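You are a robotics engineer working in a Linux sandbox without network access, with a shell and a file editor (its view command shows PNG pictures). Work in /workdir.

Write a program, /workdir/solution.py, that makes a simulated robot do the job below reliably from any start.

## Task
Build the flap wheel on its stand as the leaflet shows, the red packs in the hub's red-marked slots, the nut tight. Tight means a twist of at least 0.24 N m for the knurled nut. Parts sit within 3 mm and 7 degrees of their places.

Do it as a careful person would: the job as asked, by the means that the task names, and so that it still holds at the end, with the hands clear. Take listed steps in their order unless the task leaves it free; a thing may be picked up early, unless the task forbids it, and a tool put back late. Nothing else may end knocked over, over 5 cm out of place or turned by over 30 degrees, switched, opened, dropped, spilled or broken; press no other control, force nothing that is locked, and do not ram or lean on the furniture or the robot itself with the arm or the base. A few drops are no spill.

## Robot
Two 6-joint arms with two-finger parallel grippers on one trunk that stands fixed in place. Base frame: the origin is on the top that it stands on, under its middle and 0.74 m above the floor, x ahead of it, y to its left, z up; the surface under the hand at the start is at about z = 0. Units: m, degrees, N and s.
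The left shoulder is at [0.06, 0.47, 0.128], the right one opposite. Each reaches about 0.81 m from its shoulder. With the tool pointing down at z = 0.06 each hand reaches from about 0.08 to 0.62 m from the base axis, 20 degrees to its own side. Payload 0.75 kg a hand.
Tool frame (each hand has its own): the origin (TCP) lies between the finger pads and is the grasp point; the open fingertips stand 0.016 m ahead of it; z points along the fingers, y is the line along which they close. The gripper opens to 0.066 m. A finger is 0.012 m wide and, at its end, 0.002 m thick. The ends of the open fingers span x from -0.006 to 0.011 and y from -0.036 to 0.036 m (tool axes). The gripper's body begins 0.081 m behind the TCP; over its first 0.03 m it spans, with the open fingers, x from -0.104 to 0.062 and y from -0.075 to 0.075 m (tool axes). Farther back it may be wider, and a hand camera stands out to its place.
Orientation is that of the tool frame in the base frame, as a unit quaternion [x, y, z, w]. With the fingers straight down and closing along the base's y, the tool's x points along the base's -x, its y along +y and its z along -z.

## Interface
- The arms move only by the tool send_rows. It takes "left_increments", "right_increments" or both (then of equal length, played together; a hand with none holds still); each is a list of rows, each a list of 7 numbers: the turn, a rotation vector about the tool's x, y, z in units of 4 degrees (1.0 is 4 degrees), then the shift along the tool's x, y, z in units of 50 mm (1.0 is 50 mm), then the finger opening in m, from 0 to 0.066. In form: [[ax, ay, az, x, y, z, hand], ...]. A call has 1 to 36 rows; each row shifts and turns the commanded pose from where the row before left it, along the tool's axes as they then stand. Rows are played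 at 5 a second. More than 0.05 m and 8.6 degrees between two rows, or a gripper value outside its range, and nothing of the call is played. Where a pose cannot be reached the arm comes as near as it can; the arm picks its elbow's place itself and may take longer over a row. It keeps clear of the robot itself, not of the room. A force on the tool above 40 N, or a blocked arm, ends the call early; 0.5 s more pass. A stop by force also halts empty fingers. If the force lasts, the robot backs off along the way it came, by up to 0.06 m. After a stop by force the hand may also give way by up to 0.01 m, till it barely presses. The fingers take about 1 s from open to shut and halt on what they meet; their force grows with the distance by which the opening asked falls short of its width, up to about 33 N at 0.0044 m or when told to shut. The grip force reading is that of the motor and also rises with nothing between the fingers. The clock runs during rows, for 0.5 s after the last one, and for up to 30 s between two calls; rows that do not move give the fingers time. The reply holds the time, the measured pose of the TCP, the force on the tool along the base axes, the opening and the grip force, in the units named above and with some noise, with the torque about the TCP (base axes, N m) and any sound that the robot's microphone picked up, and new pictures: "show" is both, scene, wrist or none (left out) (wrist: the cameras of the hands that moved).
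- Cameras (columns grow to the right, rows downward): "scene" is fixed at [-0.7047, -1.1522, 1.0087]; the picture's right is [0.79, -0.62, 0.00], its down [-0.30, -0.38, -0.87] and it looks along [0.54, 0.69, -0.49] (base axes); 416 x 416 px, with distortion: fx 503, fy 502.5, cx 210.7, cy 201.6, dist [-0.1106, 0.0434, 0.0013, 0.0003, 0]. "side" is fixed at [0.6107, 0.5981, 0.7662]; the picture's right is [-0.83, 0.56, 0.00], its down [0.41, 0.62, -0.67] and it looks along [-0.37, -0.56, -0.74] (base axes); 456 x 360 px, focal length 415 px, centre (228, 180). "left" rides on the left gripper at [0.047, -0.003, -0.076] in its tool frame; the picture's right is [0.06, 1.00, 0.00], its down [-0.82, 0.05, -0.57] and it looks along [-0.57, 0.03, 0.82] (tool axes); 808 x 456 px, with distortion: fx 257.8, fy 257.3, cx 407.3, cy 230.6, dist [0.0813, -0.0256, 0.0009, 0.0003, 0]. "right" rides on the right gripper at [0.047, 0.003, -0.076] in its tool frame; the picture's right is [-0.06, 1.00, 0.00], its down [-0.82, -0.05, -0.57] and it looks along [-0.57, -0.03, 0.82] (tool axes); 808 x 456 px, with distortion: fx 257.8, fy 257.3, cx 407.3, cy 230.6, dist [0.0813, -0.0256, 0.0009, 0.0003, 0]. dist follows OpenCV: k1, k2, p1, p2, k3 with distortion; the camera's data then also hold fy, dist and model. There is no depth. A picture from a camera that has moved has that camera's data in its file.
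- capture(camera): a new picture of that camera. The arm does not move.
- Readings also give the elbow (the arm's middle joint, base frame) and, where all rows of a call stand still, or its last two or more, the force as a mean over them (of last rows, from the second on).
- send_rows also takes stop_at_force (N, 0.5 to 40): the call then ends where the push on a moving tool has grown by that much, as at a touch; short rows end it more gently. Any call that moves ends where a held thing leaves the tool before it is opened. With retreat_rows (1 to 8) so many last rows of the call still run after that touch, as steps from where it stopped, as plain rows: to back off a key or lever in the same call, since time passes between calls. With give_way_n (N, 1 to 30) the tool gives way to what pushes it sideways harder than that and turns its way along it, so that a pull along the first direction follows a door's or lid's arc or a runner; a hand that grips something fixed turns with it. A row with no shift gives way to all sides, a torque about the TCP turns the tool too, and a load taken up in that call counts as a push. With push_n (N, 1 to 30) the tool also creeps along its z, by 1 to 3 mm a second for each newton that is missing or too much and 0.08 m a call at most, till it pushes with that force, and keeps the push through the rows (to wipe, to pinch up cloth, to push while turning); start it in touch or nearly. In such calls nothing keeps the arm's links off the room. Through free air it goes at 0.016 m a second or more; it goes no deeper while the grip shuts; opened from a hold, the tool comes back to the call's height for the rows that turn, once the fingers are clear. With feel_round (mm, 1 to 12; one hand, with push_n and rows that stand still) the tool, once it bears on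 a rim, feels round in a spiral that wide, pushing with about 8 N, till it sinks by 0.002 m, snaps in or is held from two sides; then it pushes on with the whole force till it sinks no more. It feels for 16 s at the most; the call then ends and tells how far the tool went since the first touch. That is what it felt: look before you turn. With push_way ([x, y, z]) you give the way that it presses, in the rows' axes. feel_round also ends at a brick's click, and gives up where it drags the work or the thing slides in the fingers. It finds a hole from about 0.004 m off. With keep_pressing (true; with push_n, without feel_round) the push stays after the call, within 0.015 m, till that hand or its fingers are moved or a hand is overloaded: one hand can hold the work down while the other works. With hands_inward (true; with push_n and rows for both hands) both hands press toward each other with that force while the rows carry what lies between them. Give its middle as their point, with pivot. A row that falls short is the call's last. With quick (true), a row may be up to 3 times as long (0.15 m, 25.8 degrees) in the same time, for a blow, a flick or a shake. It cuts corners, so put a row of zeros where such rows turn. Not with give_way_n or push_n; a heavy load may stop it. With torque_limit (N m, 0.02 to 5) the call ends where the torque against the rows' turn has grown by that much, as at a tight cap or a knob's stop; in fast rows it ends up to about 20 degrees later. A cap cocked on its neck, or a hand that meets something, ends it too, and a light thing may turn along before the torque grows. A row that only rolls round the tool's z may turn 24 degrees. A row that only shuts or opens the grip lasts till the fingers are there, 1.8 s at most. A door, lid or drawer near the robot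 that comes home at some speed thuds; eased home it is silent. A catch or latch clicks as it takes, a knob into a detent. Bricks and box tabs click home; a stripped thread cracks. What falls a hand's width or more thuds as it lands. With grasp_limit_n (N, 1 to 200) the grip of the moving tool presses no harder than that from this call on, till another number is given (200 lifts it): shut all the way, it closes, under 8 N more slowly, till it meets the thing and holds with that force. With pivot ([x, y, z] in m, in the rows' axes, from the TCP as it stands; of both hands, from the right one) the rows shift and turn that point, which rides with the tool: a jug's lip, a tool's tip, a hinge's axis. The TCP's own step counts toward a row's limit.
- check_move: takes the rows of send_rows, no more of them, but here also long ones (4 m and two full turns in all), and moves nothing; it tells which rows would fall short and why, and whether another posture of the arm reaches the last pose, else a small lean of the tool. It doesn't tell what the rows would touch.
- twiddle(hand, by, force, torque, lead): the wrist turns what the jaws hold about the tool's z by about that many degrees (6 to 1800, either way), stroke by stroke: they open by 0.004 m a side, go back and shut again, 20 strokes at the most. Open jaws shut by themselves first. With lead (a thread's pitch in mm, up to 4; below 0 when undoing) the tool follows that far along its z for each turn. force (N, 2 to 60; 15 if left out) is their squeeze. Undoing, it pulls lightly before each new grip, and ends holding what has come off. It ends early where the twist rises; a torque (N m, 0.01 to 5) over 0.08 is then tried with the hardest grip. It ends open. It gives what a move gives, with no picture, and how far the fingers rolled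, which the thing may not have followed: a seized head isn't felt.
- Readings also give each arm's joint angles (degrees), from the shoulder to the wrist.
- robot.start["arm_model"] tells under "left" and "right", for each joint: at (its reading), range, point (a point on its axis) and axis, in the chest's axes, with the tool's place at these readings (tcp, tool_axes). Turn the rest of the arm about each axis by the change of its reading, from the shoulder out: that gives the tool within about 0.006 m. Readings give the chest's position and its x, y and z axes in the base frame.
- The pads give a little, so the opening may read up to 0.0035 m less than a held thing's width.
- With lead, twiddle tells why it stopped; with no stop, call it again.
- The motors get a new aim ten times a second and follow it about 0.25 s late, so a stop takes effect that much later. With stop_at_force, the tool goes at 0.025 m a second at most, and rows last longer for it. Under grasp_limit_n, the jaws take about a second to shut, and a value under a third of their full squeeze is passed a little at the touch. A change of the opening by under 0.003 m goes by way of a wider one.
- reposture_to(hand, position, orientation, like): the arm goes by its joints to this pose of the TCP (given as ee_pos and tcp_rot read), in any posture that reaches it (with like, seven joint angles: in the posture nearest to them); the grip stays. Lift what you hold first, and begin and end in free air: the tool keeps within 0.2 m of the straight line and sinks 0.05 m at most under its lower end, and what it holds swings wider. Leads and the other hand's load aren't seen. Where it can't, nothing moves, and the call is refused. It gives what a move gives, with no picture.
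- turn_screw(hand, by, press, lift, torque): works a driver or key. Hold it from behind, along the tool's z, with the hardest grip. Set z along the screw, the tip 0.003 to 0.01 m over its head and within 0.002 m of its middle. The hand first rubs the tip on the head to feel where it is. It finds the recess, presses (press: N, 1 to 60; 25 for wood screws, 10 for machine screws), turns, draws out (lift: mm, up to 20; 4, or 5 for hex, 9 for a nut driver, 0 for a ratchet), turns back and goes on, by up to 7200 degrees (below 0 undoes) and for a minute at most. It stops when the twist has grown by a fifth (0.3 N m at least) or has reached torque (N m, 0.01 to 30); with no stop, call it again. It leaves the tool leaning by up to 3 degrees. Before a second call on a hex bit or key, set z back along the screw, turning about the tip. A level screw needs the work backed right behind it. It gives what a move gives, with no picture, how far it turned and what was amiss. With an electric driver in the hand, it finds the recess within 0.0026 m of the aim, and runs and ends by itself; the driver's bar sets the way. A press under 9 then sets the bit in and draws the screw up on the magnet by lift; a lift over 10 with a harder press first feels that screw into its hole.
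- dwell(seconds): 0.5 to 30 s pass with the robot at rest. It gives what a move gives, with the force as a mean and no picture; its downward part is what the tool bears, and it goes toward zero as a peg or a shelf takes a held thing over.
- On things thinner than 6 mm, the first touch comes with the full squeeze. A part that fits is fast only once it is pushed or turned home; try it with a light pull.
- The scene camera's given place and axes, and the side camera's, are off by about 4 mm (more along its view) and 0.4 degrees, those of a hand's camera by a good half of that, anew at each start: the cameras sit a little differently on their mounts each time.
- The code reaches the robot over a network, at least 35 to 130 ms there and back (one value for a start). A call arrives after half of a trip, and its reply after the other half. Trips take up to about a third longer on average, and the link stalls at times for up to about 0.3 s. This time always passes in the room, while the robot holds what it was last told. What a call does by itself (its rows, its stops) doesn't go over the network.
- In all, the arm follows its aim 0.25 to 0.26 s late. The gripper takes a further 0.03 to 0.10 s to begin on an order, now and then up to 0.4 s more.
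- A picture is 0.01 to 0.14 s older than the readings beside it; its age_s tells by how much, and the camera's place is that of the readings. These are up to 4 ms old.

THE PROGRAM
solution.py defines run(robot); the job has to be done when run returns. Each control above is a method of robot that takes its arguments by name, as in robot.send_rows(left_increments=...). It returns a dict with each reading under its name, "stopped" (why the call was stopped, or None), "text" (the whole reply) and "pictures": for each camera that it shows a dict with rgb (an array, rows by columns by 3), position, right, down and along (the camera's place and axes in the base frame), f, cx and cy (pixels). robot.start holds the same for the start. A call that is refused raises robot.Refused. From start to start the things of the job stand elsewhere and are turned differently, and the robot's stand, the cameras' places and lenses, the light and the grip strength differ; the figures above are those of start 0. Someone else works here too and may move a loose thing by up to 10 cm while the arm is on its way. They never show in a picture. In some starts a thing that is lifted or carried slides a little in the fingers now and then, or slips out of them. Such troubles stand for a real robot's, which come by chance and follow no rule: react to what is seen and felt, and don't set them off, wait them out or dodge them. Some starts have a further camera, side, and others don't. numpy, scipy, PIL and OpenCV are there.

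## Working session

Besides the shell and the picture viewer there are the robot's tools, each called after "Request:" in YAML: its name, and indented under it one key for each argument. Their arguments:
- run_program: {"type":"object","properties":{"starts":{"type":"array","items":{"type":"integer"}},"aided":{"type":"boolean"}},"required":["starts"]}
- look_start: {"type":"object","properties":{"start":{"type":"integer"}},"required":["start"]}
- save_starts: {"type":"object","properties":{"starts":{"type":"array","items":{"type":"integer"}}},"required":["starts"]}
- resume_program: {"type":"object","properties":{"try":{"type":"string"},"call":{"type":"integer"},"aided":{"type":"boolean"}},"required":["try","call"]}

Start 0 reads:
time_s: 0.0
left_ee_pos: [0.277, 0.0825, 0.2923]
left_tcp_rot: [0.003, 1.0, 0.007, -0.003]
left_force: [0.0, -1.0, 0.2]
left_ft_torque: [0.02, 0.03, -0.01]
left_gripper_width: 0.0658
left_grasp_force: 0.0
left_joint angles: [60.8, 21.9, 0.0, 47.0, 0.0, 111.9, 60.5]
left_elbow: [0.1445, 0.3252, 0.3825]
right_ee_pos: [0.3201, -0.1481, 0.2562]
right_tcp_rot: [-0.002, 1.0, -0.005, -0.005]
right_force: [-0.1, -0.1, 1.0]
right_ft_torque: [0.0, 0.03, -0.02]
right_gripper_width: 0.0659
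right_grasp_force: 0.0
right_joint angles: [51.0, 11.9, 0.0, 69.2, 0.2, 99.8, 50.8]
right_elbow: [0.1337, -0.3783, 0.4076]
chest position: [-0.0, 0.0002, 0.128]
chest axes: [[1.0, 0.0, 0.0], [0.0, 1.0, 0.0], [0.0, 0.0, 1.0]]
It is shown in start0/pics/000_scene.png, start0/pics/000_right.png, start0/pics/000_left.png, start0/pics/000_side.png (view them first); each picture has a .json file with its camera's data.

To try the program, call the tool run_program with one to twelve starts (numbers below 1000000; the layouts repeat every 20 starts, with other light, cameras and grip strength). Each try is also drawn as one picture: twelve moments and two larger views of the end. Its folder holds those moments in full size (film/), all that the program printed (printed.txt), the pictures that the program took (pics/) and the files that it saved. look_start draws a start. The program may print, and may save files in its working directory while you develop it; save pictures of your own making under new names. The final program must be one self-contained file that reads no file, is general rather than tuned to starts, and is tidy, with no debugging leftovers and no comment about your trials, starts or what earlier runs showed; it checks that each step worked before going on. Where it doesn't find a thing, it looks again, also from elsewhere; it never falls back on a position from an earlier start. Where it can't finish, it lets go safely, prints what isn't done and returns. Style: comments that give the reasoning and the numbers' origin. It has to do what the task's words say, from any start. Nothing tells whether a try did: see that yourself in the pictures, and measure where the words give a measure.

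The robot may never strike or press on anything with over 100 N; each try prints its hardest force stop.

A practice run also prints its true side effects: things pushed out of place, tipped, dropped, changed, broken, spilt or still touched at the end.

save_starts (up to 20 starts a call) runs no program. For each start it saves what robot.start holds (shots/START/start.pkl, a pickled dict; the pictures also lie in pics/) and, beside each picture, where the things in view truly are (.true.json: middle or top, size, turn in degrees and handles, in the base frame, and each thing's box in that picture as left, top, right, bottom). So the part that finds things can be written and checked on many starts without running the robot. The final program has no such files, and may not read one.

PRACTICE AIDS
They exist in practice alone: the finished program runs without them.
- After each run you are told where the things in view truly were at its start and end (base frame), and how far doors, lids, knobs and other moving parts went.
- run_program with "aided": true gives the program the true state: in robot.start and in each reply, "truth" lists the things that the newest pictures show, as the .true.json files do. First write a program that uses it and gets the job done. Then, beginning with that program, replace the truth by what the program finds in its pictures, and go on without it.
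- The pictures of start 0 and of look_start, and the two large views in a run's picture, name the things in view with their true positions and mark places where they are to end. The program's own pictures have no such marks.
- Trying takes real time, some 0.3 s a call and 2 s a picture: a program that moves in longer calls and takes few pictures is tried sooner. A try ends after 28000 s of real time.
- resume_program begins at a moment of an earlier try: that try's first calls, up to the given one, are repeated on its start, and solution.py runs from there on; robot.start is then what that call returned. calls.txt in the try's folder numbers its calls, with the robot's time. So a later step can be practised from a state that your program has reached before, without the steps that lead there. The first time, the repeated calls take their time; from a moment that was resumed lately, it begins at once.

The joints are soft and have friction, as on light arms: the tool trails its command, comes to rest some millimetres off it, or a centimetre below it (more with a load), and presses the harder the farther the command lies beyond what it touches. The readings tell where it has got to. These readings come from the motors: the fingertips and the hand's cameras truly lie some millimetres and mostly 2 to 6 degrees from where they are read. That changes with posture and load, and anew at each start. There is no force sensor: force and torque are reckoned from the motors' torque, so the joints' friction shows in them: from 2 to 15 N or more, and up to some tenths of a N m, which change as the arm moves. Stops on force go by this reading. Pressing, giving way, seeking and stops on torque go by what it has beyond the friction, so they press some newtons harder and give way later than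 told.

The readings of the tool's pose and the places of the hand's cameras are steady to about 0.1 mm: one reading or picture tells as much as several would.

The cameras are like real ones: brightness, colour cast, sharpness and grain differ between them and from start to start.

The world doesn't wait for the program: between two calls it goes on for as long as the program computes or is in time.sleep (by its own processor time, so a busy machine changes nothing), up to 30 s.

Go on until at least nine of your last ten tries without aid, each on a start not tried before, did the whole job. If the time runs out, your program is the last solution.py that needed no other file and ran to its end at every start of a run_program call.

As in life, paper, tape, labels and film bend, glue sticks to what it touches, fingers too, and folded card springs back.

```bash
cd /workdir; ls -laR . | head -60; nproc; free -g; python3 -c "import cv2, numpy, scipy; print(cv2.__version__, numpy.__version__, scipy.__version__)"; pip list 2>/dev/null
```

```text
.:
total 16
drwxr-xr-x  4 agent agent 4096 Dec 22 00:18 .
drwxr-xr-x 22 root  root  4096 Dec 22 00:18 ..
drwxr-xr-x  2 agent agent 4096 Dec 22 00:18 pics
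drwxr-xr-x  3 agent agent 4096 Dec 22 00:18 start0

./pics:
total 8
drwxr-xr-x 2 agent agent 4096 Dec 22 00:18 .
drwxr-xr-x 4 agent agent 4096 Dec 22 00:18 ..

./start0:
total 12
drwxr-xr-x 3 agent agent 4096 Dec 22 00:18 .
drwxr-xr-x 4 agent agent 4096 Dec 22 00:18 ..
drwxr-xr-x 2 agent agent 4096 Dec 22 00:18 pics

./start0/pics:
total 1376
drwxr-xr-x 2 agent agent   4096 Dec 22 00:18 .
drwxr-xr-x 3 agent agent   4096 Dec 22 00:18 ..
-rw-r--r-- 1 agent agent    273 Jan  1  1970 000_left.json
-rw-r--r-- 1 agent agent 441361 Jan  1  1970 000_left.png
-rw-r--r-- 1 agent agent    279 Jan  1  1970 000_right.json
-rw-r--r-- 1 agent agent 432030 Jan  1  1970 000_right.png
-rw-r--r-- 1 agent agent    277 Jan  1  1970 000_scene.json
-rw-r--r-- 1 agent agent 252916 Jan  1  1970 000_scene.png
-rw-r--r-- 1 agent agent    196 Jan  1  1970 000_side.json
-rw-r--r-- 1 agent agent 251406 Jan  1  1970 000_side.png
2
               total        used        free      shared  buff/cache   available
Mem:               3           0           3           0           0           3
Swap:              0           0           0
4.12.0 2.3.5 1.16.1
```

View /workdir/start0/pics/000_scene.png

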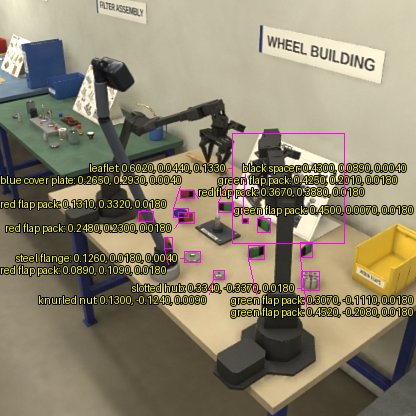

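View /workdir/start0/pics/000_right.png

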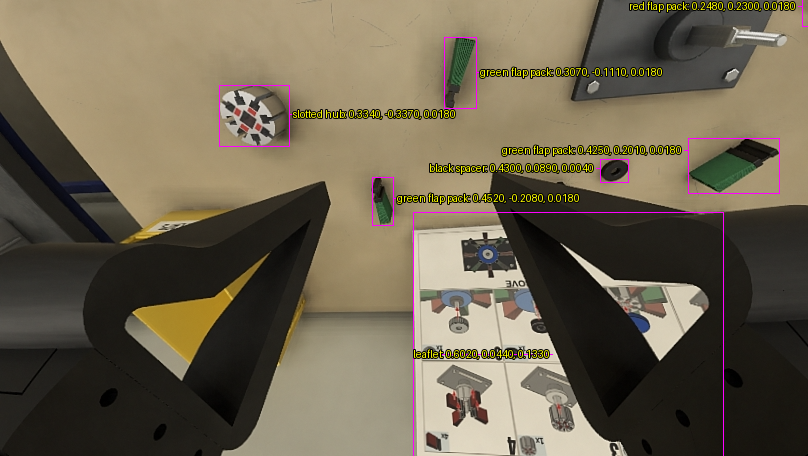

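View /workdir/start0/pics/000_left.png

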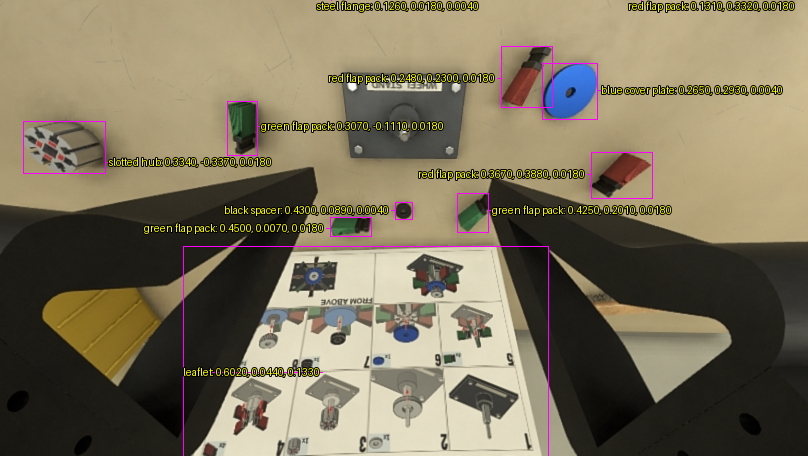

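View /workdir/start0/pics/000_side.png

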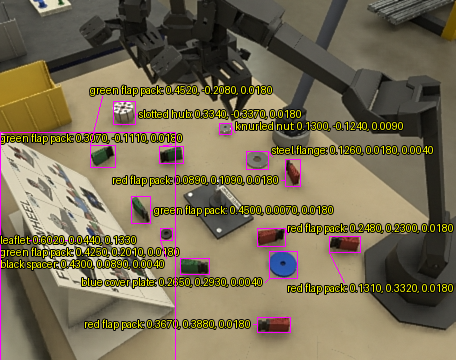

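Request:
save_starts:
  starts: [0,1,2,3,4,5,6,7,8,9,10,11,12,13,14,15,16,17,18,19]

```text
shots/0: start.pkl, pics/000_scene.true.json, pics/000_right.true.json, pics/000_left.true.json, pics/000_side.true.json
shots/1: start.pkl, pics/000_scene.true.json, pics/000_right.true.json, pics/000_left.true.json, pics/000_side.true.json
shots/2: start.pkl, pics/000_scene.true.json, pics/000_right.true.json, pics/000_left.true.json, pics/000_side.true.json
shots/3: start.pkl, pics/000_scene.true.json, pics/000_right.true.json, pics/000_left.true.json, pics/000_side.true.json
shots/4: start.pkl, pics/000_scene.true.json, pics/000_right.true.json, pics/000_left.true.json, pics/000_side.true.json
shots/5: start.pkl, pics/000_scene.true.json, pics/000_right.true.json, pics/000_left.true.json, pics/000_side.true.json
shots/6: start.pkl, pics/000_scene.true.json, pics/000_right.true.json, pics/000_left.true.json, pics/000_side.true.json
shots/7: start.pkl, pics/000_scene.true.json, pics/000_right.true.json, pics/000_left.true.json, pics/000_side.true.json
shots/8: start.pkl, pics/000_scene.true.json, pics/000_right.true.json, pics/000_left.true.json, pics/000_side.true.json
shots/9: start.pkl, pics/000_scene.true.json, pics/000_right.true.json, pics/000_left.true.json, pics/000_side.true.json
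shots/10: start.pkl, pics/000_scene.true.json, pics/000_right.true.json, pics/000_left.true.json, pics/000_side.true.json
shots/11: start.pkl, pics/000_scene.true.json, pics/000_right.true.json, pics/000_left.true.json, pics/000_side.true.json
shots/12: start.pkl, pics/000_scene.true.json, pics/000_right.true.json, pics/000_left.true.json, pics/000_side.true.json
shots/13: start.pkl, pics/000_scene.true.json, pics/000_right.true.json, pics/000_left.true.json, pics/000_side.true.json
shots/14: start.pkl, pics/000_scene.true.json, pics/000_right.true.json, pics/000_left.true.json, pics/000_side.true.json
shots/15: start.pkl, pics/000_scene.true.json, pics/000_right.true.json, pics/000_left.true.json, pics/000_side.true.json
shots/16: start.pkl, pics/000_scene.true.json, pics/000_right.true.json, pics/000_left.true.json, pics/000_side.true.json
shots/17: start.pkl, pics/000_scene.true.json, pics/000_right.true.json, pics/000_left.true.json, pics/000_side.true.json
shots/18: start.pkl, pics/000_scene.true.json, pics/000_right.true.json, pics/000_left.true.json, pics/000_side.true.json
shots/19: start.pkl, pics/000_scene.true.json, pics/000_right.true.json, pics/000_left.true.json, pics/000_side.true.json
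```

```bash
cd /workdir; cat start0/pics/*.json; which gcc g++ cc clang; python3 -V; python3 -c "
import pkgutil
print([m.name for m in pkgutil.iter_modules() if 'site-packages' in str(m.module_finder) or 'dist-packages' in str(m.module_finder)])"
```

```text
{"position": [0.2299, 0.0795, 0.368], "right": [-0.0553, 0.9984, 0.0138], "down": [0.8208, 0.0376, 0.57], "along": [0.5685, 0.0428, -0.8216], "f": 257.8, "cx": 407.3, "cy": 230.6, "fy": 257.3, "dist": [0.0813, -0.0256, 0.0009, 0.0003, 0], "model": "radial", "age_s": 0.022}{"position": [0.2738, -0.1446, 0.3333], "right": [0.0553, 0.9984, -0.0104], "down": [0.8233, -0.0397, 0.5662], "along": [0.5649, -0.0399, -0.8242], "f": 257.8, "cx": 407.3, "cy": 230.6, "fy": 257.3, "dist": [0.0813, -0.0256, 0.0009, 0.0003, 0], "model": "radial", "age_s": 0.028}{"position": [-0.7047, -1.1522, 1.0087], "right": [0.7851, -0.6194, 0.0], "down": [-0.3013, -0.3819, -0.8737], "along": [0.5412, 0.686, -0.4864], "f": 503.0, "cx": 210.7, "cy": 201.6, "fy": 502.5, "dist": [-0.1106, 0.0434, 0.0013, 0.0003, 0], "model": "radial", "age_s": 0.065}{"position": [0.6107, 0.5981, 0.7662], "right": [-0.8303, 0.5573, 0.0], "down": [0.414, 0.6169, -0.6694], "along": [-0.373, -0.5558, -0.7429], "f": 415.2, "cx": 228.0, "cy": 180.0, "age_s": 0.119}Python 3.13.15
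['OpenGL', 'PIL', 'absl', 'etils', 'fsspec', 'glfw', 'importlib_resources', 'mujoco', 'numpy', 'scipy', 'typing_extensions', 'zipp']which: no gcc in (/usr/local/sbin:/usr/local/bin:/usr/sbin:/usr/bin:/sbin:/bin)
which: no g++ in (/usr/local/sbin:/usr/local/bin:/usr/sbin:/usr/bin:/sbin:/bin)
which: no cc in (/usr/local/sbin:/usr/local/bin:/usr/sbin:/usr/bin:/sbin:/bin)
which: no clang in (/usr/local/sbin:/usr/local/bin:/usr/sbin:/usr/bin:/sbin:/bin)
```

```bash
cd /workdir; ls -R shots/0 shots/1; python3 -c "
import pickle, pprint
d=pickle.load(open('shots/0/start.pkl','rb'))
for k,v in d.items():
    if k=='pictures':
        for c,p in v.items(): print(c,{a:(b if a!='rgb' else b.shape) for a,b in p.items()})
    else: print(k, v)
"; cat shots/0/pics/000_side.true.json
```

```text
shots/0:
pics
start.pkl

shots/0/pics:
000_left.json
000_left.png
000_left.true.json
000_right.json
000_right.png
000_right.true.json
000_scene.json
000_scene.png
000_scene.true.json
000_side.json
000_side.png
000_side.true.json

shots/1:
pics
start.pkl

shots/1/pics:
000_left.json
000_left.png
000_left.true.json
000_right.json
000_right.png
000_right.true.json
000_scene.json
000_scene.png
000_scene.true.json
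000_side.json
000_side.png
000_side.true.json
stopped None
text time_s: 0.0
left_ee_pos: [0.277, 0.0825, 0.2923]
left_tcp_rot: [0.003, 1.0, 0.007, -0.003]
left_force: [0.0, -1.0, 0.2]
left_ft_torque: [0.02, 0.03, -0.01]
left_gripper_width: 0.0658
left_grasp_force: 0.0
left_joint angles: [60.8, 21.9, 0.0, 47.0, 0.0, 111.9, 60.5]
left_elbow: [0.1445, 0.3252, 0.3825]
right_ee_pos: [0.3201, -0.1481, 0.2562]
right_tcp_rot: [-0.002, 1.0, -0.005, -0.005]
right_force: [-0.1, -0.1, 1.0]
right_ft_torque: [0.0, 0.03, -0.02]
right_gripper_width: 0.0659
right_grasp_force: 0.0
right_joint angles: [51.0, 11.9, 0.0, 69.2, 0.2, 99.8, 50.8]
right_elbow: [0.1337, -0.3783, 0.4076]
chest position: [-0.0, 0.0002, 0.128]
chest axes: [[1.0, 0.0, 0.0], [0.0, 1.0, 0.0], [0.0, 0.0, 1.0]]
time_s 0.0
left_ee_pos [0.277, 0.0825, 0.2923]
left_tcp_rot [0.003, 1.0, 0.007, -0.003]
left_force [0.0, -1.0, 0.2]
left_ft_torque [0.02, 0.03, -0.01]
left_gripper_width 0.0658
left_grasp_force 0.0
left_joint angles [60.8, 21.9, 0.0, 47.0, 0.0, 111.9, 60.5]
left_elbow [0.1445, 0.3252, 0.3825]
right_ee_pos [0.3201, -0.1481, 0.2562]
right_tcp_rot [-0.002, 1.0, -0.005, -0.005]
right_force [-0.1, -0.1, 1.0]
right_ft_torque [0.0, 0.03, -0.02]
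right_gripper_width 0.0659
right_grasp_force 0.0
right_joint angles [51.0, 11.9, 0.0, 69.2, 0.2, 99.8, 50.8]
right_elbow [0.1337, -0.3783, 0.4076]
chest position [-0.0, 0.0002, 0.128]
chest axes [[1.0, 0.0, 0.0], [0.0, 1.0, 0.0], [0.0, 0.0, 1.0]]
scene {'position': array([-0.7047, -1.1522,  1.0087]), 'right': array([ 0.7851, -0.6194,  0.    ]), 'down': array([-0.3013, -0.3819, -0.8737]), 'along': array([ 0.5412,  0.686 , -0.4864]), 'f': 503.0, 'cx': 210.7, 'cy': 201.6, 'fy': 502.5, 'dist': array([-0.1106,  0.0434,  0.0013,  0.0003,  0.    ]), 'model': 'radial', 'age_s': 0.065, 'rgb': (416, 416, 3)}
right {'position': array([ 0.2738, -0.1446,  0.3333]), 'right': array([ 0.0553,  0.9984, -0.0104]), 'down': array([ 0.8233, -0.0397,  0.5662]), 'along': array([ 0.5649, -0.0399, -0.8242]), 'f': 257.8, 'cx': 407.3, 'cy': 230.6, 'fy': 257.3, 'dist': array([ 0.0813, -0.0256,  0.0009,  0.0003,  0.    ]), 'model': 'radial', 'age_s': 0.028, 'rgb': (456, 808, 3)}
left {'position': array([0.2299, 0.0795, 0.368 ]), 'right': array([-0.0553,  0.9984,  0.0138]), 'down': array([0.8208, 0.0376, 0.57  ]), 'along': array([ 0.5685,  0.0428, -0.8216]), 'f': 257.8, 'cx': 407.3, 'cy': 230.6, 'fy': 257.3, 'dist': array([ 0.0813, -0.0256,  0.0009,  0.0003,  0.    ]), 'model': 'radial', 'age_s': 0.022, 'rgb': (456, 808, 3)}
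side {'position': array([0.6107, 0.5981, 0.7662]), 'right': array([-0.8303,  0.5573,  0.    ]), 'down': array([ 0.414 ,  0.6169, -0.6694]), 'along': array([-0.373 , -0.5558, -0.7429]), 'f': 415.2, 'cx': 228.0, 'cy': 180.0, 'age_s': 0.119, 'rgb': (360, 456, 3)}
arm_model {'left': {'at': [60.79, 21.89, 0.0, 47.04, -0.04, 111.94, 60.45], 'range': [[-175.0, 175.0], [-104.0, 70.0], [0.0, 0.0], [2.0, 178.0], [-175.0, 175.0], [-105.0, 126.0], [-175.0, 175.0]], 'point': [[0.06, 0.47, -0.048], [0.06, 0.47, 0.0], [0.06, 0.47, 0.0], [0.1415, 0.3242, 0.2562], [0.2326, 0.1613, 0.3281], [0.2782, 0.0798, 0.3641], [0.2775, 0.0812, 0.2594]], 'axis': [[0.0, 0.0, -1.0], [0.8728, 0.488, 0.0], [0.0, 0.0, 0.0], [0.8728, 0.488, 0.0], [-0.4554, 0.8144, -0.3596], [0.8727, 0.4883, 0.0007], [0.0068, -0.0135, 0.9999]], 'slides': [False, False, False, False, False, False, False], 'tcp': [0.2769, 0.0825, 0.1644], 'tool_axes': [[-1.0, 0.0048, 0.006], [0.0048, 0.9999, 0.0135], [-0.006, 0.0135, -0.9999]]}, 'right': {'at': [51.0, 11.91, 0.0, 69.16, 0.16, 99.79, 50.75], 'range': [[-175.0, 175.0], [-104.0, 70.0], [0.0, 0.0], [2.0, 178.0], [-175.0, 175.0], [-105.0, 126.0], [-175.0, 175.0]], 'point': [[0.06, -0.47, -0.048], [0.06, -0.47, 0.0], [0.06, -0.47, 0.0], [0.1356, -0.3766, 0.2813], [0.26, -0.2231, 0.3124], [0.3221, -0.1463, 0.3279], [0.3209, -0.1473, 0.2232]], 'axis': [[0.0, 0.0, 1.0], [-0.7771, 0.6293, 0.0], [0.0, 0.0, 0.0], [-0.7771, 0.6293, 0.0], [0.6217, 0.7677, 0.1554], [-0.7774, 0.629, 0.0028], [-0.0115, -0.0098, -0.9999]], 'slides': [False, False, False, False, False, False, False], 'tcp': [0.3199, -0.1483, 0.1282], 'tool_axes': [[-0.9999, -0.0039, 0.0107], [-0.004, 0.9999, -0.0097], [-0.0107, -0.0098, -0.9999]]}}
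{"time_s": 0.0, "things": [{"name": "steel flange", "centre": [0.126, 0.018, 0.004], "size": [0.058, 0.058, 0.008], "yaw": -14.0, "tilt": 0, "foot_top_z": [0.0, 0.008], "box": [246, 151, 268, 169]}, {"name": "slotted hub", "centre": [0.334, -0.337, 0.018], "size": [0.055, 0.055, 0.036], "yaw": -46.0, "tilt": 0, "foot_top_z": [0.0, 0.036], "box": [113, 101, 135, 124]}, {"name": "red flap pack", "centre": [0.248, 0.23, 0.018], "size": [0.057, 0.015, 0.035], "yaw": -21.0, "tilt": 0, "foot_top_z": [0.0, 0.035], "box": [257, 228, 285, 246]}, {"name": "green flap pack", "centre": [0.45, 0.007, 0.018], "size": [0.057, 0.015, 0.035], "yaw": -86.0, "tilt": 0, "foot_top_z": [0.0, 0.035], "box": [131, 196, 150, 223]}, {"name": "red flap pack", "centre": [0.367, 0.388, 0.018], "size": [0.057, 0.015, 0.035], "yaw": 148.0, "tilt": 0, "foot_top_z": [0.0, 0.035], "box": [257, 317, 290, 332]}, {"name": "green flap pack", "centre": [0.307, -0.111, 0.018], "size": [0.057, 0.015, 0.035], "yaw": 165.0, "tilt": 0, "foot_top_z": [0.0, 0.035], "box": [159, 146, 183, 163]}, {"name": "red flap pack", "centre": [0.089, 0.109, 0.018], "size": [0.057, 0.015, 0.035], "yaw": 75.0, "tilt": 0, "foot_top_z": [0.0, 0.035], "box": [285, 159, 300, 186]}, {"name": "green flap pack", "centre": [0.425, 0.201, 0.018], "size": [0.057, 0.015, 0.035], "yaw": -40.0, "tilt": 0, "foot_top_z": [0.0, 0.035], "box": [180, 258, 209, 274]}, {"name": "red flap pack", "centre": [0.131, 0.332, 0.018], "size": [0.057, 0.015, 0.035], "yaw": 140.0, "tilt": 0, "foot_top_z": [0.0, 0.035], "box": [329, 236, 360, 252]}, {"name": "green flap pack", "centre": [0.452, -0.208, 0.018], "size": [0.057, 0.015, 0.035], "yaw": 8.0, "tilt": 0, "foot_top_z": [0.0, 0.035], "box": [90, 145, 115, 167]}, {"name": "blue cover plate", "centre": [0.265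, 0.293, 0.004], "size": [0.058, 0.058, 0.008], "yaw": 179.0, "tilt": 0, "foot_top_z": [0.0, 0.008], "box": [269, 251, 297, 278]}, {"name": "black spacer", "centre": [0.43, 0.089, 0.004], "size": [0.026, 0.026, 0.008], "yaw": 3.0, "tilt": 0, "foot_top_z": [0.0, 0.008], "box": [160, 228, 172, 240]}, {"name": "knurled nut", "centre": [0.13, -0.124, 0.009], "size": [0.034, 0.034, 0.017], "yaw": 95.0, "tilt": 0, "foot_top_z": [0.0, 0.017], "box": [219, 123, 231, 134]}, {"name": "leaflet", "centre": [0.602, 0.044, 0.133], "size": [0.42, 0.193, 0.265], "yaw": -88.0, "tilt": 0, "foot_top_z": [0.0, 0.265], "box": [0, 132, 175, 360]}]}
```

```bash
cd /workdir; python3 -c "
import json,glob
for s in range(20):
    th={}
    for f in glob.glob(f'shots/{s}/pics/*.true.json'):
        for t in json.load(open(f))['things']:
            th[(t['name'],tuple(t['centre']))]=t
    print('---',s)
    for k in sorted(th):
        t=th[k]; print('  ',t['name'],t['centre'],t['size'],t['yaw'],t['tilt'], {a:b for a,b in t.items() if a not in ('name','centre','size','yaw','tilt','box','foot_top_z')} or '')
" | head -150
```

```text
--- 0
   black spacer [0.43, 0.089, 0.004] [0.026, 0.026, 0.008] 3.0 0 
   blue cover plate [0.265, 0.293, 0.004] [0.058, 0.058, 0.008] 179.0 0 
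   green flap pack [0.307, -0.111, 0.018] [0.057, 0.015, 0.035] 165.0 0 
   green flap pack [0.425, 0.201, 0.018] [0.057, 0.015, 0.035] -40.0 0 
   green flap pack [0.45, 0.007, 0.018] [0.057, 0.015, 0.035] -86.0 0 
   green flap pack [0.452, -0.208, 0.018] [0.057, 0.015, 0.035] 8.0 0 
   knurled nut [0.13, -0.124, 0.009] [0.034, 0.034, 0.017] 95.0 0 
   leaflet [0.602, 0.044, 0.133] [0.42, 0.193, 0.265] -88.0 0 
   red flap pack [0.089, 0.109, 0.018] [0.057, 0.015, 0.035] 75.0 0 
   red flap pack [0.131, 0.332, 0.018] [0.057, 0.015, 0.035] 140.0 0 
   red flap pack [0.248, 0.23, 0.018] [0.057, 0.015, 0.035] -21.0 0 
   red flap pack [0.367, 0.388, 0.018] [0.057, 0.015, 0.035] 148.0 0 
   slotted hub [0.334, -0.337, 0.018] [0.055, 0.055, 0.036] -46.0 0 
   steel flange [0.126, 0.018, 0.004] [0.058, 0.058, 0.008] -14.0 0 
--- 1
   black spacer [0.064, -0.047, 0.004] [0.026, 0.026, 0.008] -81.0 0 
   blue cover plate [0.337, 0.309, 0.004] [0.058, 0.058, 0.008] -45.0 0 
   green flap pack [0.144, 0.005, 0.018] [0.057, 0.015, 0.035] 13.0 0 
   green flap pack [0.318, -0.226, 0.018] [0.057, 0.015, 0.035] 64.0 0 
   green flap pack [0.334, 0.172, 0.018] [0.057, 0.015, 0.035] -1.0 0 
   green flap pack [0.442, -0.008, 0.018] [0.057, 0.015, 0.035] 94.0 0 
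   knurled nut [0.357, -0.087, 0.009] [0.034, 0.034, 0.017] -83.0 0 
   leaflet [0.593, 0.128, 0.133] [0.42, 0.193, 0.265] -96.0 0 
   red flap pack [0.209, 0.136, 0.018] [0.057, 0.015, 0.035] -113.0 0 
   red flap pack [0.29, 0.427, 0.018] [0.057, 0.015, 0.035] 126.0 0 
   red flap pack [0.437, 0.336, 0.018] [0.057, 0.015, 0.035] -112.0 0 
   red flap pack [0.448, 0.159, 0.018] [0.057, 0.015, 0.035] -90.0 0 
   slotted hub [0.126, -0.203, 0.018] [0.055, 0.055, 0.036] -115.0 0 
   steel flange [0.201, 0.368, 0.004] [0.058, 0.058, 0.008] 66.0 0 
   wire brush [0.61, 0.57, 0.02] [0.266, 0.03, 0.04] -82.0 0 {'handles': [[0.599, 0.645, 0.033]]}
--- 2
   black spacer [0.462, -0.006, 0.004] [0.026, 0.026, 0.008] -89.0 0 
   blue cover plate [0.301, 0.339, 0.004] [0.058, 0.058, 0.008] -6.0 0 
   green flap pack [0.148, -0.125, 0.018] [0.057, 0.015, 0.035] 89.0 0 
   green flap pack [0.343, -0.155, 0.018] [0.057, 0.015, 0.035] 155.0 0 
   green flap pack [0.373, -0.09, 0.018] [0.057, 0.015, 0.035] 174.0 0 
   green flap pack [0.452, 0.054, 0.018] [0.057, 0.015, 0.035] -93.0 0 
   knurled nut [0.219, -0.037, 0.009] [0.034, 0.034, 0.017] 47.0 0 
   leaflet [0.607, -0.054, 0.133] [0.42, 0.193, 0.265] -90.0 0 
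   red flap pack [0.101, -0.054, 0.018] [0.057, 0.015, 0.035] 13.0 0 
   red flap pack [0.128, 0.223, 0.018] [0.057, 0.015, 0.035] -145.0 0 
   red flap pack [0.391, 0.067, 0.018] [0.057, 0.015, 0.035] -120.0 0 
   red flap pack [0.405, 0.157, 0.018] [0.057, 0.015, 0.035] -29.0 0 
   slotted hub [0.332, -0.353, 0.018] [0.055, 0.055, 0.036] -63.0 0 
   steel flange [0.146, 0.107, 0.004] [0.058, 0.058, 0.008] -58.0 0 
--- 3
   black spacer [0.401, 0.051, 0.004] [0.026, 0.026, 0.008] 89.0 0 
   blue cover plate [0.441, 0.243, 0.004] [0.058, 0.058, 0.008] 128.0 0 
   green flap pack [0.099, -0.209, 0.018] [0.057, 0.015, 0.035] -174.0 0 
   green flap pack [0.313, -0.149, 0.018] [0.057, 0.015, 0.035] -80.0 0 
   green flap pack [0.322, -0.423, 0.018] [0.057, 0.015, 0.035] 145.0 0 
   green flap pack [0.347, -0.301, 0.018] [0.057, 0.015, 0.035] 91.0 0 
   knurled nut [0.073, -0.154, 0.009] [0.034, 0.034, 0.017] 128.0 0 
   leaflet [0.579, -0.11, 0.133] [0.42, 0.193, 0.265] -82.0 0 
   parts bin [0.58, -0.57, 0.063] [0.15, 0.235, 0.125] -90.0 0 {'handles': [[0.466, -0.57, 0.065]]}
   red flap pack [0.09, 0.054, 0.018] [0.057, 0.015, 0.035] 17.0 0 
   red flap pack [0.156, -0.029, 0.018] [0.057, 0.015, 0.035] -49.0 0 
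   red flap pack [0.309, 0.396, 0.018] [0.057, 0.015, 0.035] 100.0 0 
   red flap pack [0.375, -0.024, 0.018] [0.057, 0.015, 0.035] 27.0 0 
   slotted hub [0.241, 0.114, 0.018] [0.055, 0.055, 0.036] -117.0 0 
   steel flange [0.328, 0.201, 0.004] [0.058, 0.058, 0.008] -86.0 0 
   wire brush [0.61, 0.47, 0.02] [0.266, 0.03, 0.04] -82.0 0 {'handles': [[0.599, 0.545, 0.033]]}
--- 4
   black spacer [0.34, -0.228, 0.004] [0.026, 0.026, 0.008] 84.0 0 
   blue cover plate [0.09, 0.113, 0.004] [0.058, 0.058, 0.008] -120.0 0 
   green flap pack [0.051, -0.26, 0.018] [0.057, 0.015, 0.035] 16.0 0 
   green flap pack [0.142, -0.005, 0.018] [0.057, 0.015, 0.035] -41.0 0 
   green flap pack [0.331, -0.281, 0.018] [0.057, 0.015, 0.035] 157.0 0 
   green flap pack [0.36, -0.03, 0.018] [0.057, 0.015, 0.035] -133.0 0 
   knurled nut [0.303, -0.134, 0.009] [0.034, 0.034, 0.017] -36.0 0 
   leaflet [0.551, -0.028, 0.133] [0.42, 0.193, 0.265] -87.0 0 
   red flap pack [0.06, -0.072, 0.018] [0.057, 0.015, 0.035] 66.0 0 
   red flap pack [0.192, 0.155, 0.018] [0.057, 0.015, 0.035] -92.0 0 
   red flap pack [0.201, 0.27, 0.018] [0.057, 0.015, 0.035] -145.0 0 
   red flap pack [0.277, 0.277, 0.018] [0.057, 0.015, 0.035] -74.0 0 
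   slotted hub [0.303, 0.13, 0.018] [0.055, 0.055, 0.036] -141.0 0 
   steel flange [0.226, -0.224, 0.004] [0.058, 0.058, 0.008] -89.0 0 
--- 5
   black spacer [0.155, -0.115, 0.004] [0.026, 0.026, 0.008] 86.0 0 
   blue cover plate [0.118, -0.028, 0.004] [0.058, 0.058, 0.008] 84.0 0 
   green flap pack [0.076, -0.109, 0.018] [0.057, 0.015, 0.035] 32.0 0 
   green flap pack [0.209, -0.33, 0.018] [0.057, 0.015, 0.035] -105.0 0 
   green flap pack [0.214, -0.207, 0.018] [0.057, 0.015, 0.035] -174.0 0 
   green flap pack [0.403, -0.236, 0.018] [0.057, 0.015, 0.035] -89.0 0 
   knurled nut [0.343, -0.184, 0.009] [0.034, 0.034, 0.017] 159.0 0 
   leaflet [0.561, -0.027, 0.133] [0.42, 0.193, 0.265] -92.0 0 
   red flap pack [0.17, 0.123, 0.018] [0.057, 0.015, 0.035] -129.0 0 
   red flap pack [0.3, 0.18, 0.018] [0.057, 0.015, 0.035] 124.0 0 
   red flap pack [0.342, 0.057, 0.018] [0.057, 0.015, 0.035] -32.0 0 
   red flap pack [0.403, 0.125, 0.018] [0.057, 0.015, 0.035] 99.0 0 
   slotted hub [0.132, -0.32, 0.018] [0.055, 0.055, 0.036] 137.0 0 
   steel flange [0.128, 0.285, 0.004] [0.058, 0.058, 0.008] 64.0 0 
--- 6
   black spacer [0.236, -0.067, 0.004] [0.026, 0.026, 0.008] 17.0 0 
   blue cover plate [0.288, 0.362, 0.004] [0.058, 0.058, 0.008] -20.0 0 
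   green flap pack [0.113, -0.013, 0.018] [0.057, 0.015, 0.035] -3.0 0 
   green flap pack [0.282, 0.204, 0.018] [0.057, 0.015, 0.035] 172.0 0 
   green flap pack [0.286, -0.118, 0.018] [0.057, 0.015, 0.035] 18.0 0 
   green flap pack [0.347, -0.035, 0.018] [0.057, 0.015, 0.035] -130.0 0 
   knurled nut [0.092, -0.211, 0.009] [0.034, 0.034, 0.017] 156.0 0 
   leaflet [0.552, 0.092, 0.133] [0.42, 0.193, 0.265] -87.0 0 
   red flap pack [0.119, 0.25, 0.018] [0.057, 0.015, 0.035] -20.0 0 
   red flap pack [0.224, 0.212, 0.018] [0.057, 0.015, 0.035] 95.0 0 
   red flap pack [0.357, 0.081, 0.018] [0.057, 0.015, 0.035] 76.0 0 
   red flap pack [0.39, 0.265, 0.018] [0.057, 0.015, 0.035] -99.0 0 
   slotted hub [0.056, -0.111, 0.018] [0.055, 0.055, 0.036] 85.0 0 
   steel flange [0.138, 0.094, 0.004] [0.058, 0.058, 0.008] 114.0 0 
--- 7
   black spacer [0.234, -0.141, 0.004] [0.026, 0.026, 0.008] -174.0 0 
   blue cover plate [0.286, 0.228, 0.004] [0.058, 0.058, 0.008] -113.0 0 
   green flap pack [0.184, 0.045, 0.018] [0.057, 0.015, 0.035] 154.0 0 
   green flap pack [0.218, -0.351, 0.018] [0.057, 0.015, 0.035] 79.0 0 
   green flap pack [0.317, -0.278, 0.018] [0.057, 0.015, 0.035] -66.0 0 
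   green flap pack [0.372, -0.016, 0.018] [0.057, 0.015, 0.035] -34.0 0 
   knurled nut [0.338, -0.171, 0.009] [0.034, 0.034, 0.017] 143.0 0 
   leaflet [0.6, 0.03, 0.133] [0.42, 0.193, 0.265] -90.0 0 
   red flap pack [0.179, 0.15, 0.018] [0.057, 0.015, 0.035] 160.0 0 
   red flap pack [0.313, 0.074, 0.018] [0.057, 0.015, 0.035] 4.0 0 
   red flap pack [0.386, 0.181, 0.018] [0.057, 0.015, 0.035] -39.0 0 
   red flap pack [0.425, -0.081, 0.018] [0.057, 0.015, 0.035] 16.0 0 
   slotted hub [0.025, -0.145, 0.018] [0.055, 0.055, 0.036] 5.0 0 
   steel flange [0.165, 0.265, 0.004] [0.058, 0.058, 0.008] -111.0 0 
--- 8
   black spacer [0.174, 0.156, 0.004] [0.026, 0.026, 0.008] -39.0 0 
   blue cover plate [0.148, 0.224, 0.004] [0.058, 0.058, 0.008] 170.0 0 
   green flap pack [0.144, -0.173, 0.018] [0.057, 0.015, 0.035] 67.0 0 
   green flap pack [0.162, -0.089, 0.018] [0.057, 0.015, 0.035] 171.0 0 
   green flap pack [0.34, -0.178, 0.018] [0.057, 0.015, 0.035] 117.0 0 
   green flap pack [0.4, -0.015, 0.018] [0.057, 0.015, 0.035] -126.0 0 
   knurled nut [0.148, -0.009, 0.009] [0.034, 0.034, 0.017] 24.0 0 
   leaflet [0.582, -0.061, 0.133] [0.42, 0.193, 0.265] -96.0 0 
   red flap pack [0.168, 0.05, 0.018] [0.057, 0.015, 0.035] -151.0 0 
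   red flap pack [0.378, 0.091, 0.018] [0.057, 0.015, 0.035] -22.0 0 
   red flap pack [0.396, 0.165, 0.018] [0.057, 0.015, 0.035] -66.0 0 
   red flap pack [0.431, 0.272, 0.018] [0.057, 0.015, 0.035] 25.0 0 
   slotted hub [0.377, -0.359, 0.018] [0.055, 0.055, 0.036] 147.0 0 
   steel flange [0.296, 0.15, 0.004] [0.058, 0.058, 0.008] 13.0 0 
--- 9
   black spacer [0.234, -0.232, 0.004] [0.026, 0.026, 0.008] 123.0 0 
   blue cover plate [0.331, -0.148, 0.004] [0.058, 0.058, 0.008] 115.0 0 
   green flap pack [0.278, -0.292, 0.018] [0.057, 0.015, 0.035] 23.0 0 
   green flap pack [0.367, -0.039, 0.018] [0.057, 0.015, 0.035] -50.0 0 
   green flap pack [0.458, -0.216, 0.018] [0.057, 0.015, 0.035] -138.0 0 
   green flap pack [0.545, -0.245, 0.018] [0.057, 0.015, 0.035] -72.0 0 
   knurled nut [0.252, -0.161, 0.009] [0.034, 0.034, 0.017] 144.0 0 
   leaflet [0.606, 0.058, 0.133] [0.42, 0.193, 0.265] -87.0 0 
   red flap pack [0.249, 0.226, 0.018] [0.057, 0.015, 0.035] 58.0 0 
   red flap pack [0.33, 0.15, 0.018] [0.057, 0.015, 0.035] 66.0 0 
   red flap pack [0.394, 0.152, 0.018] [0.057, 0.015, 0.035] -105.0 0 Exception ignored on flushing sys.stdout:
BrokenPipeError: [Errno 32] Broken pipe
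```

```bash
cd /workdir; mkdir -p v; python3 -c "
import cv2,numpy as np
im=cv2.imread('shots/0/pics/000_left.png')
c=im[230:456,180:560][::-1,::-1]
cv2.imwrite('v/a.png',cv2.resize(c,None,fx=4,fy=4,interpolation=cv2.INTER_CUBIC))
"
```

```text
(no output)
```

View /workdir/v/a.png

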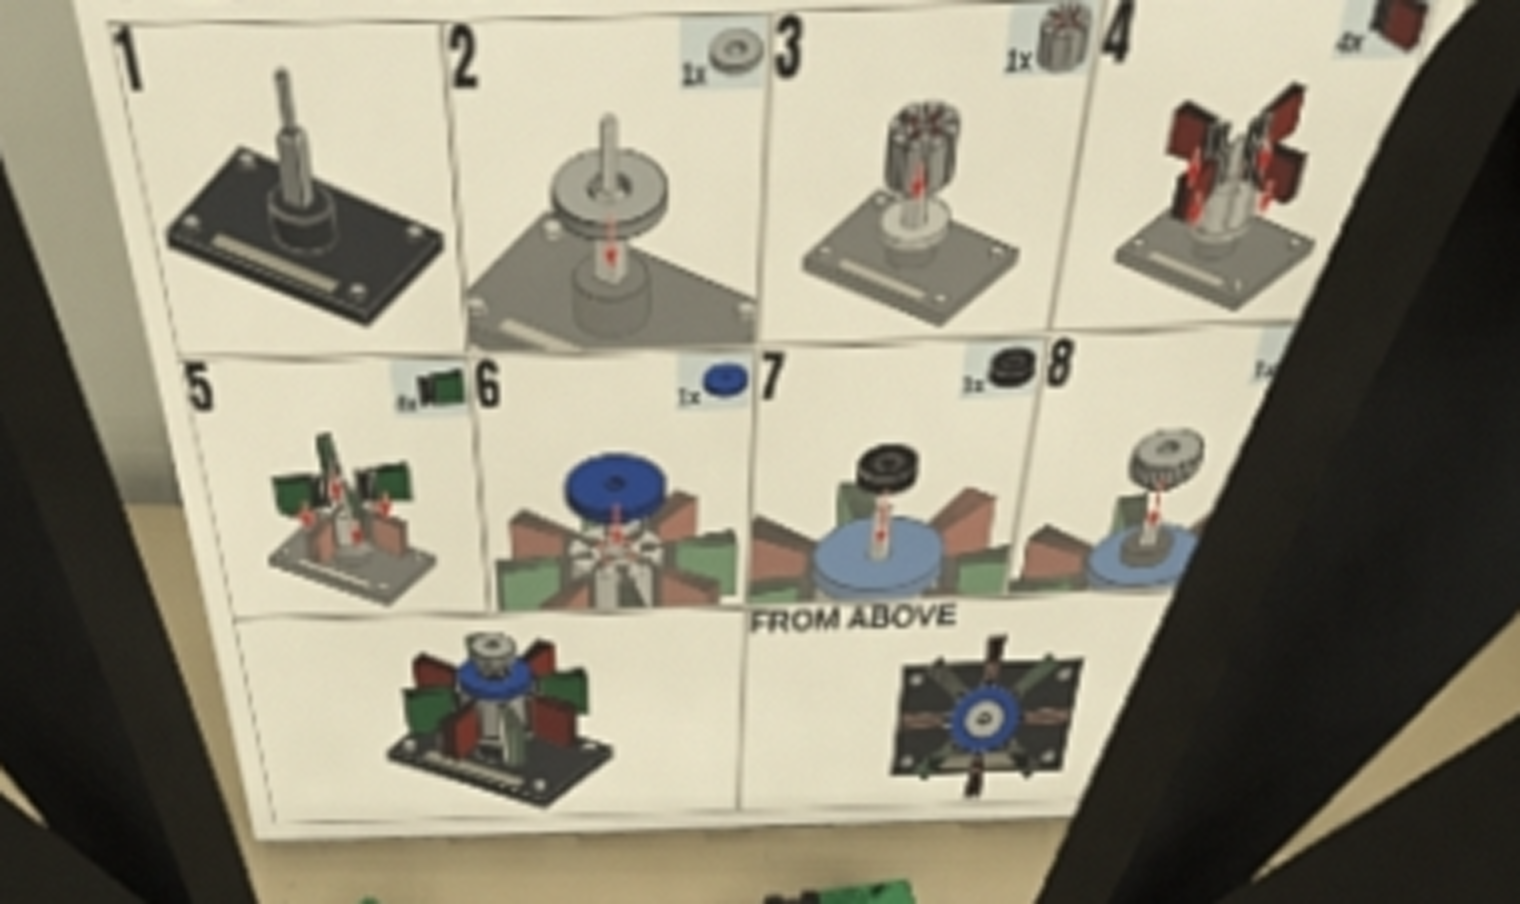

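```bash
cd /workdir; python3 -c "
import cv2,numpy as np,os
for k in range(0,20,10):
    rows=[]
    for s in range(k,k+10,2):
        rows.append(np.hstack([cv2.imread(f'shots/{t}/pics/000_left.png') for t in (s,s+1)]))
    cv2.imwrite(f'v/m{k}.png',cv2.resize(np.vstack(rows),None,fx=.8,fy=.8,interpolation=cv2.INTER_AREA))
import pickle
for s in range(20):
    d=pickle.load(open(f'shots/{s}/start.pkl','rb'))
    print(s,list(d['pictures']),d['left_ee_pos'],d['right_ee_pos'],d['chest position'],d['pictures']['left']['f'],d['pictures']['left']['dist'],d['pictures']['left']['rgb'].shape, d['arm_model']['left']['point'][0], d['arm_model']['right']['point'][0], d['pictures']['scene']['position'])
"
```

```text
0 ['scene', 'right', 'left', 'side'] [0.277, 0.0825, 0.2923] [0.3201, -0.1481, 0.2562] [-0.0, 0.0002, 0.128] 257.8 [ 0.0813 -0.0256  0.0009  0.0003  0.    ] (456, 808, 3) [0.06, 0.47, -0.048] [0.06, -0.47, -0.048] [-0.7047 -1.1522  1.0087]
1 ['scene', 'right', 'left', 'side'] [0.3387, 0.3466, 0.2575] [0.2865, -0.0323, 0.2548] [-0.0001, -0.0002, 0.128] 257.8 [ 0.0813 -0.0256  0.0009  0.0003  0.    ] (456, 808, 3) [0.06, 0.47, -0.048] [0.06, -0.47, -0.048] [-0.1995 -0.3408  0.7981]
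2 ['scene', 'right', 'left', 'side'] [0.3357, 0.1074, 0.2556] [0.2591, -0.1272, 0.2949] [0.0, -0.0, 0.1278] 257.8 [ 0.0813 -0.0256  0.0009  0.0003  0.    ] (456, 808, 3) [0.06, 0.47, -0.048] [0.06, -0.47, -0.048] [ 0.3298 -0.7113  0.7473]
3 ['scene', 'right', 'left', 'side'] [0.3962, 0.4698, 0.284] [0.3329, -0.3879, 0.2901] [-0.0001, -0.0001, 0.128] 257.8 [ 0.0813 -0.0256  0.0009  0.0003  0.    ] (456, 808, 3) [0.06, 0.47, -0.048] [0.06, -0.47, -0.048] [-0.2734  0.6141  0.8121]
4 ['scene', 'right', 'left', 'side'] [0.2867, 0.0294, 0.2553] [0.2953, -0.1937, 0.2568] [-0.0, -0.0001, 0.128] 257.8 [ 0.0813 -0.0256  0.0009  0.0003  0.    ] (456, 808, 3) [0.06, 0.47, -0.048] [0.06, -0.47, -0.048] [-0.1761 -0.4366  0.8976]
5 ['scene', 'right', 'left', 'side'] [0.2876, 0.0234, 0.2549] [0.2947, -0.1939, 0.2568] [-0.0002, -0.0, 0.1281] 257.8 [ 0.0813 -0.0256  0.0009  0.0003  0.    ] (456, 808, 3) [0.06, 0.47, -0.048] [0.06, -0.47, -0.048] [0.5329 0.6492 0.6478]
6 ['scene', 'right', 'left', 'side'] [0.304, 0.1806, 0.2566] [0.3431, -0.0835, 0.2553] [-0.0, -0.0001, 0.1281] 257.8 [ 0.0813 -0.0256  0.0009  0.0003  0.    ] (456, 808, 3) [0.06, 0.47, -0.048] [0.06, -0.47, -0.048] [-0.2575 -0.3739  0.7433]
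7 ['scene', 'right', 'left', 'side'] [0.3457, 0.0699, 0.2583] [0.2961, -0.1926, 0.2777] [-0.0, -0.0001, 0.1281] 257.8 [ 0.0813 -0.0256  0.0009  0.0003  0.    ] (456, 808, 3) [0.06, 0.47, -0.048] [0.06, -0.47, -0.048] [-0.1219  0.0805  1.0041]
8 ['scene', 'right', 'left', 'side'] [0.3278, 0.1304, 0.2563] [0.3366, -0.1047, 0.2557] [-0.0, -0.0001, 0.128] 257.8 [ 0.0813 -0.0256  0.0009  0.0003  0.    ] (456, 808, 3) [0.06, 0.47, -0.048] [0.06, -0.47, -0.048] [-0.2401 -0.6715  0.6689]
9 ['scene', 'right', 'left', 'side'] [0.2848, 0.0418, 0.2555] [0.3073, -0.1738, 0.2931] [-0.0, -0.0001, 0.128] 257.8 [ 0.0813 -0.0256  0.0009  0.0003  0.    ] (456, 808, 3) [0.06, 0.47, -0.048] [0.06, -0.47, -0.048] [ 0.5074 -0.707   0.7246]
10 ['scene', 'right', 'left', 'side'] [0.2672, 0.1088, 0.2851] [0.3122, -0.1644, 0.2565] [-0.0, 0.0001, 0.128] 257.8 [ 0.0813 -0.0256  0.0009  0.0003  0.    ] (456, 808, 3) [0.06, 0.47, -0.048] [0.06, -0.47, -0.048] [-0.4376  0.9232  1.4387]
11 ['scene', 'right', 'left', 'side'] [0.3367, 0.433, 0.301] [0.3006, -0.4699, 0.325] [0.0, 0.0001, 0.128] 257.8 [ 0.0813 -0.0256  0.0009  0.0003  0.    ] (456, 808, 3) [0.06, 0.47, -0.048] [0.06, -0.47, -0.048] [-0.5725  0.8435  0.8479]
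12 ['scene', 'right', 'left', 'side'] [0.2864, 0.0341, 0.2551] [0.3399, -0.2415, 0.2564] [-0.0, -0.0, 0.128] 257.8 [ 0.0813 -0.0256  0.0009  0.0003  0.    ] (456, 808, 3) [0.06, 0.47, -0.048] [0.06, -0.47, -0.048] [0.5038 0.7146 0.6895]
13 ['scene', 'right', 'left', 'side'] [0.2773, 0.0792, 0.2952] [0.2977, -0.1892, 0.2827] [-0.0001, 0.0, 0.128] 257.8 [ 0.0813 -0.0256  0.0009  0.0003  0.    ] (456, 808, 3) [0.06, 0.47, -0.048] [0.06, -0.47, -0.048] [-0.4214  1.1233  1.352 ]
14 ['scene', 'right', 'left', 'side'] [0.2798, 0.0709, 0.2927] [0.3136, -0.1619, 0.2564] [0.0, -0.0001, 0.1281] 257.8 [ 0.0813 -0.0256  0.0009  0.0003  0.    ] (456, 808, 3) [0.06, 0.47, -0.048] [0.06, -0.47, -0.048] [-0.0904  0.5086  0.8969]
15 ['scene', 'right', 'left', 'side'] [0.313, 0.1637, 0.2821] [0.3288, -0.1265, 0.256] [0.0002, 0.0001, 0.128] 257.8 [ 0.0813 -0.0256  0.0009  0.0003  0.    ] (456, 808, 3) [0.06, 0.47, -0.048] [0.06, -0.47, -0.048] [-0.3362 -0.6569  1.2531]
16 ['scene', 'right', 'left', 'side'] [0.3814, 0.4471, 0.2571] [0.2884, -0.0231, 0.2566] [0.0001, 0.0, 0.128] 257.8 [ 0.0813 -0.0256  0.0009  0.0003  0.    ] (456, 808, 3) [0.06, 0.47, -0.048] [0.06, -0.47, -0.048] [-0.3563 -0.5286  0.6543]
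17 ['scene', 'right', 'left', 'side'] [0.31, 0.3303, 0.3247] [0.3007, -0.4699, 0.3252] [-0.0001, 0.0001, 0.128] 257.8 [ 0.0813 -0.0256  0.0009  0.0003  0.    ] (456, 808, 3) [0.06, 0.47, -0.048] [0.06, -0.47, -0.048] [-0.1551  0.4179  0.9569]
18 ['scene', 'right', 'left', 'side'] [0.3155, 0.1582, 0.2559] [0.3231, -0.1423, 0.2564] [0.0001, -0.0001, 0.1279] 257.8 [ 0.0813 -0.0256  0.0009  0.0003  0.    ] (456, 808, 3) [0.06, 0.47, -0.048] [0.06, -0.47, -0.048] [-0.5092  0.6724  0.9349]
19 ['scene', 'right', 'left', 'side'] [0.3005, 0.4698, 0.3227] [0.2923, -0.4553, 0.328] [0.0001, 0.0001, 0.1281] 257.8 [ 0.0813 -0.0256  0.0009  0.0003  0.    ] (456, 808, 3) [0.06, 0.47, -0.048] [0.06, -0.47, -0.048] [-0.4432  0.5279  0.866 ]
```

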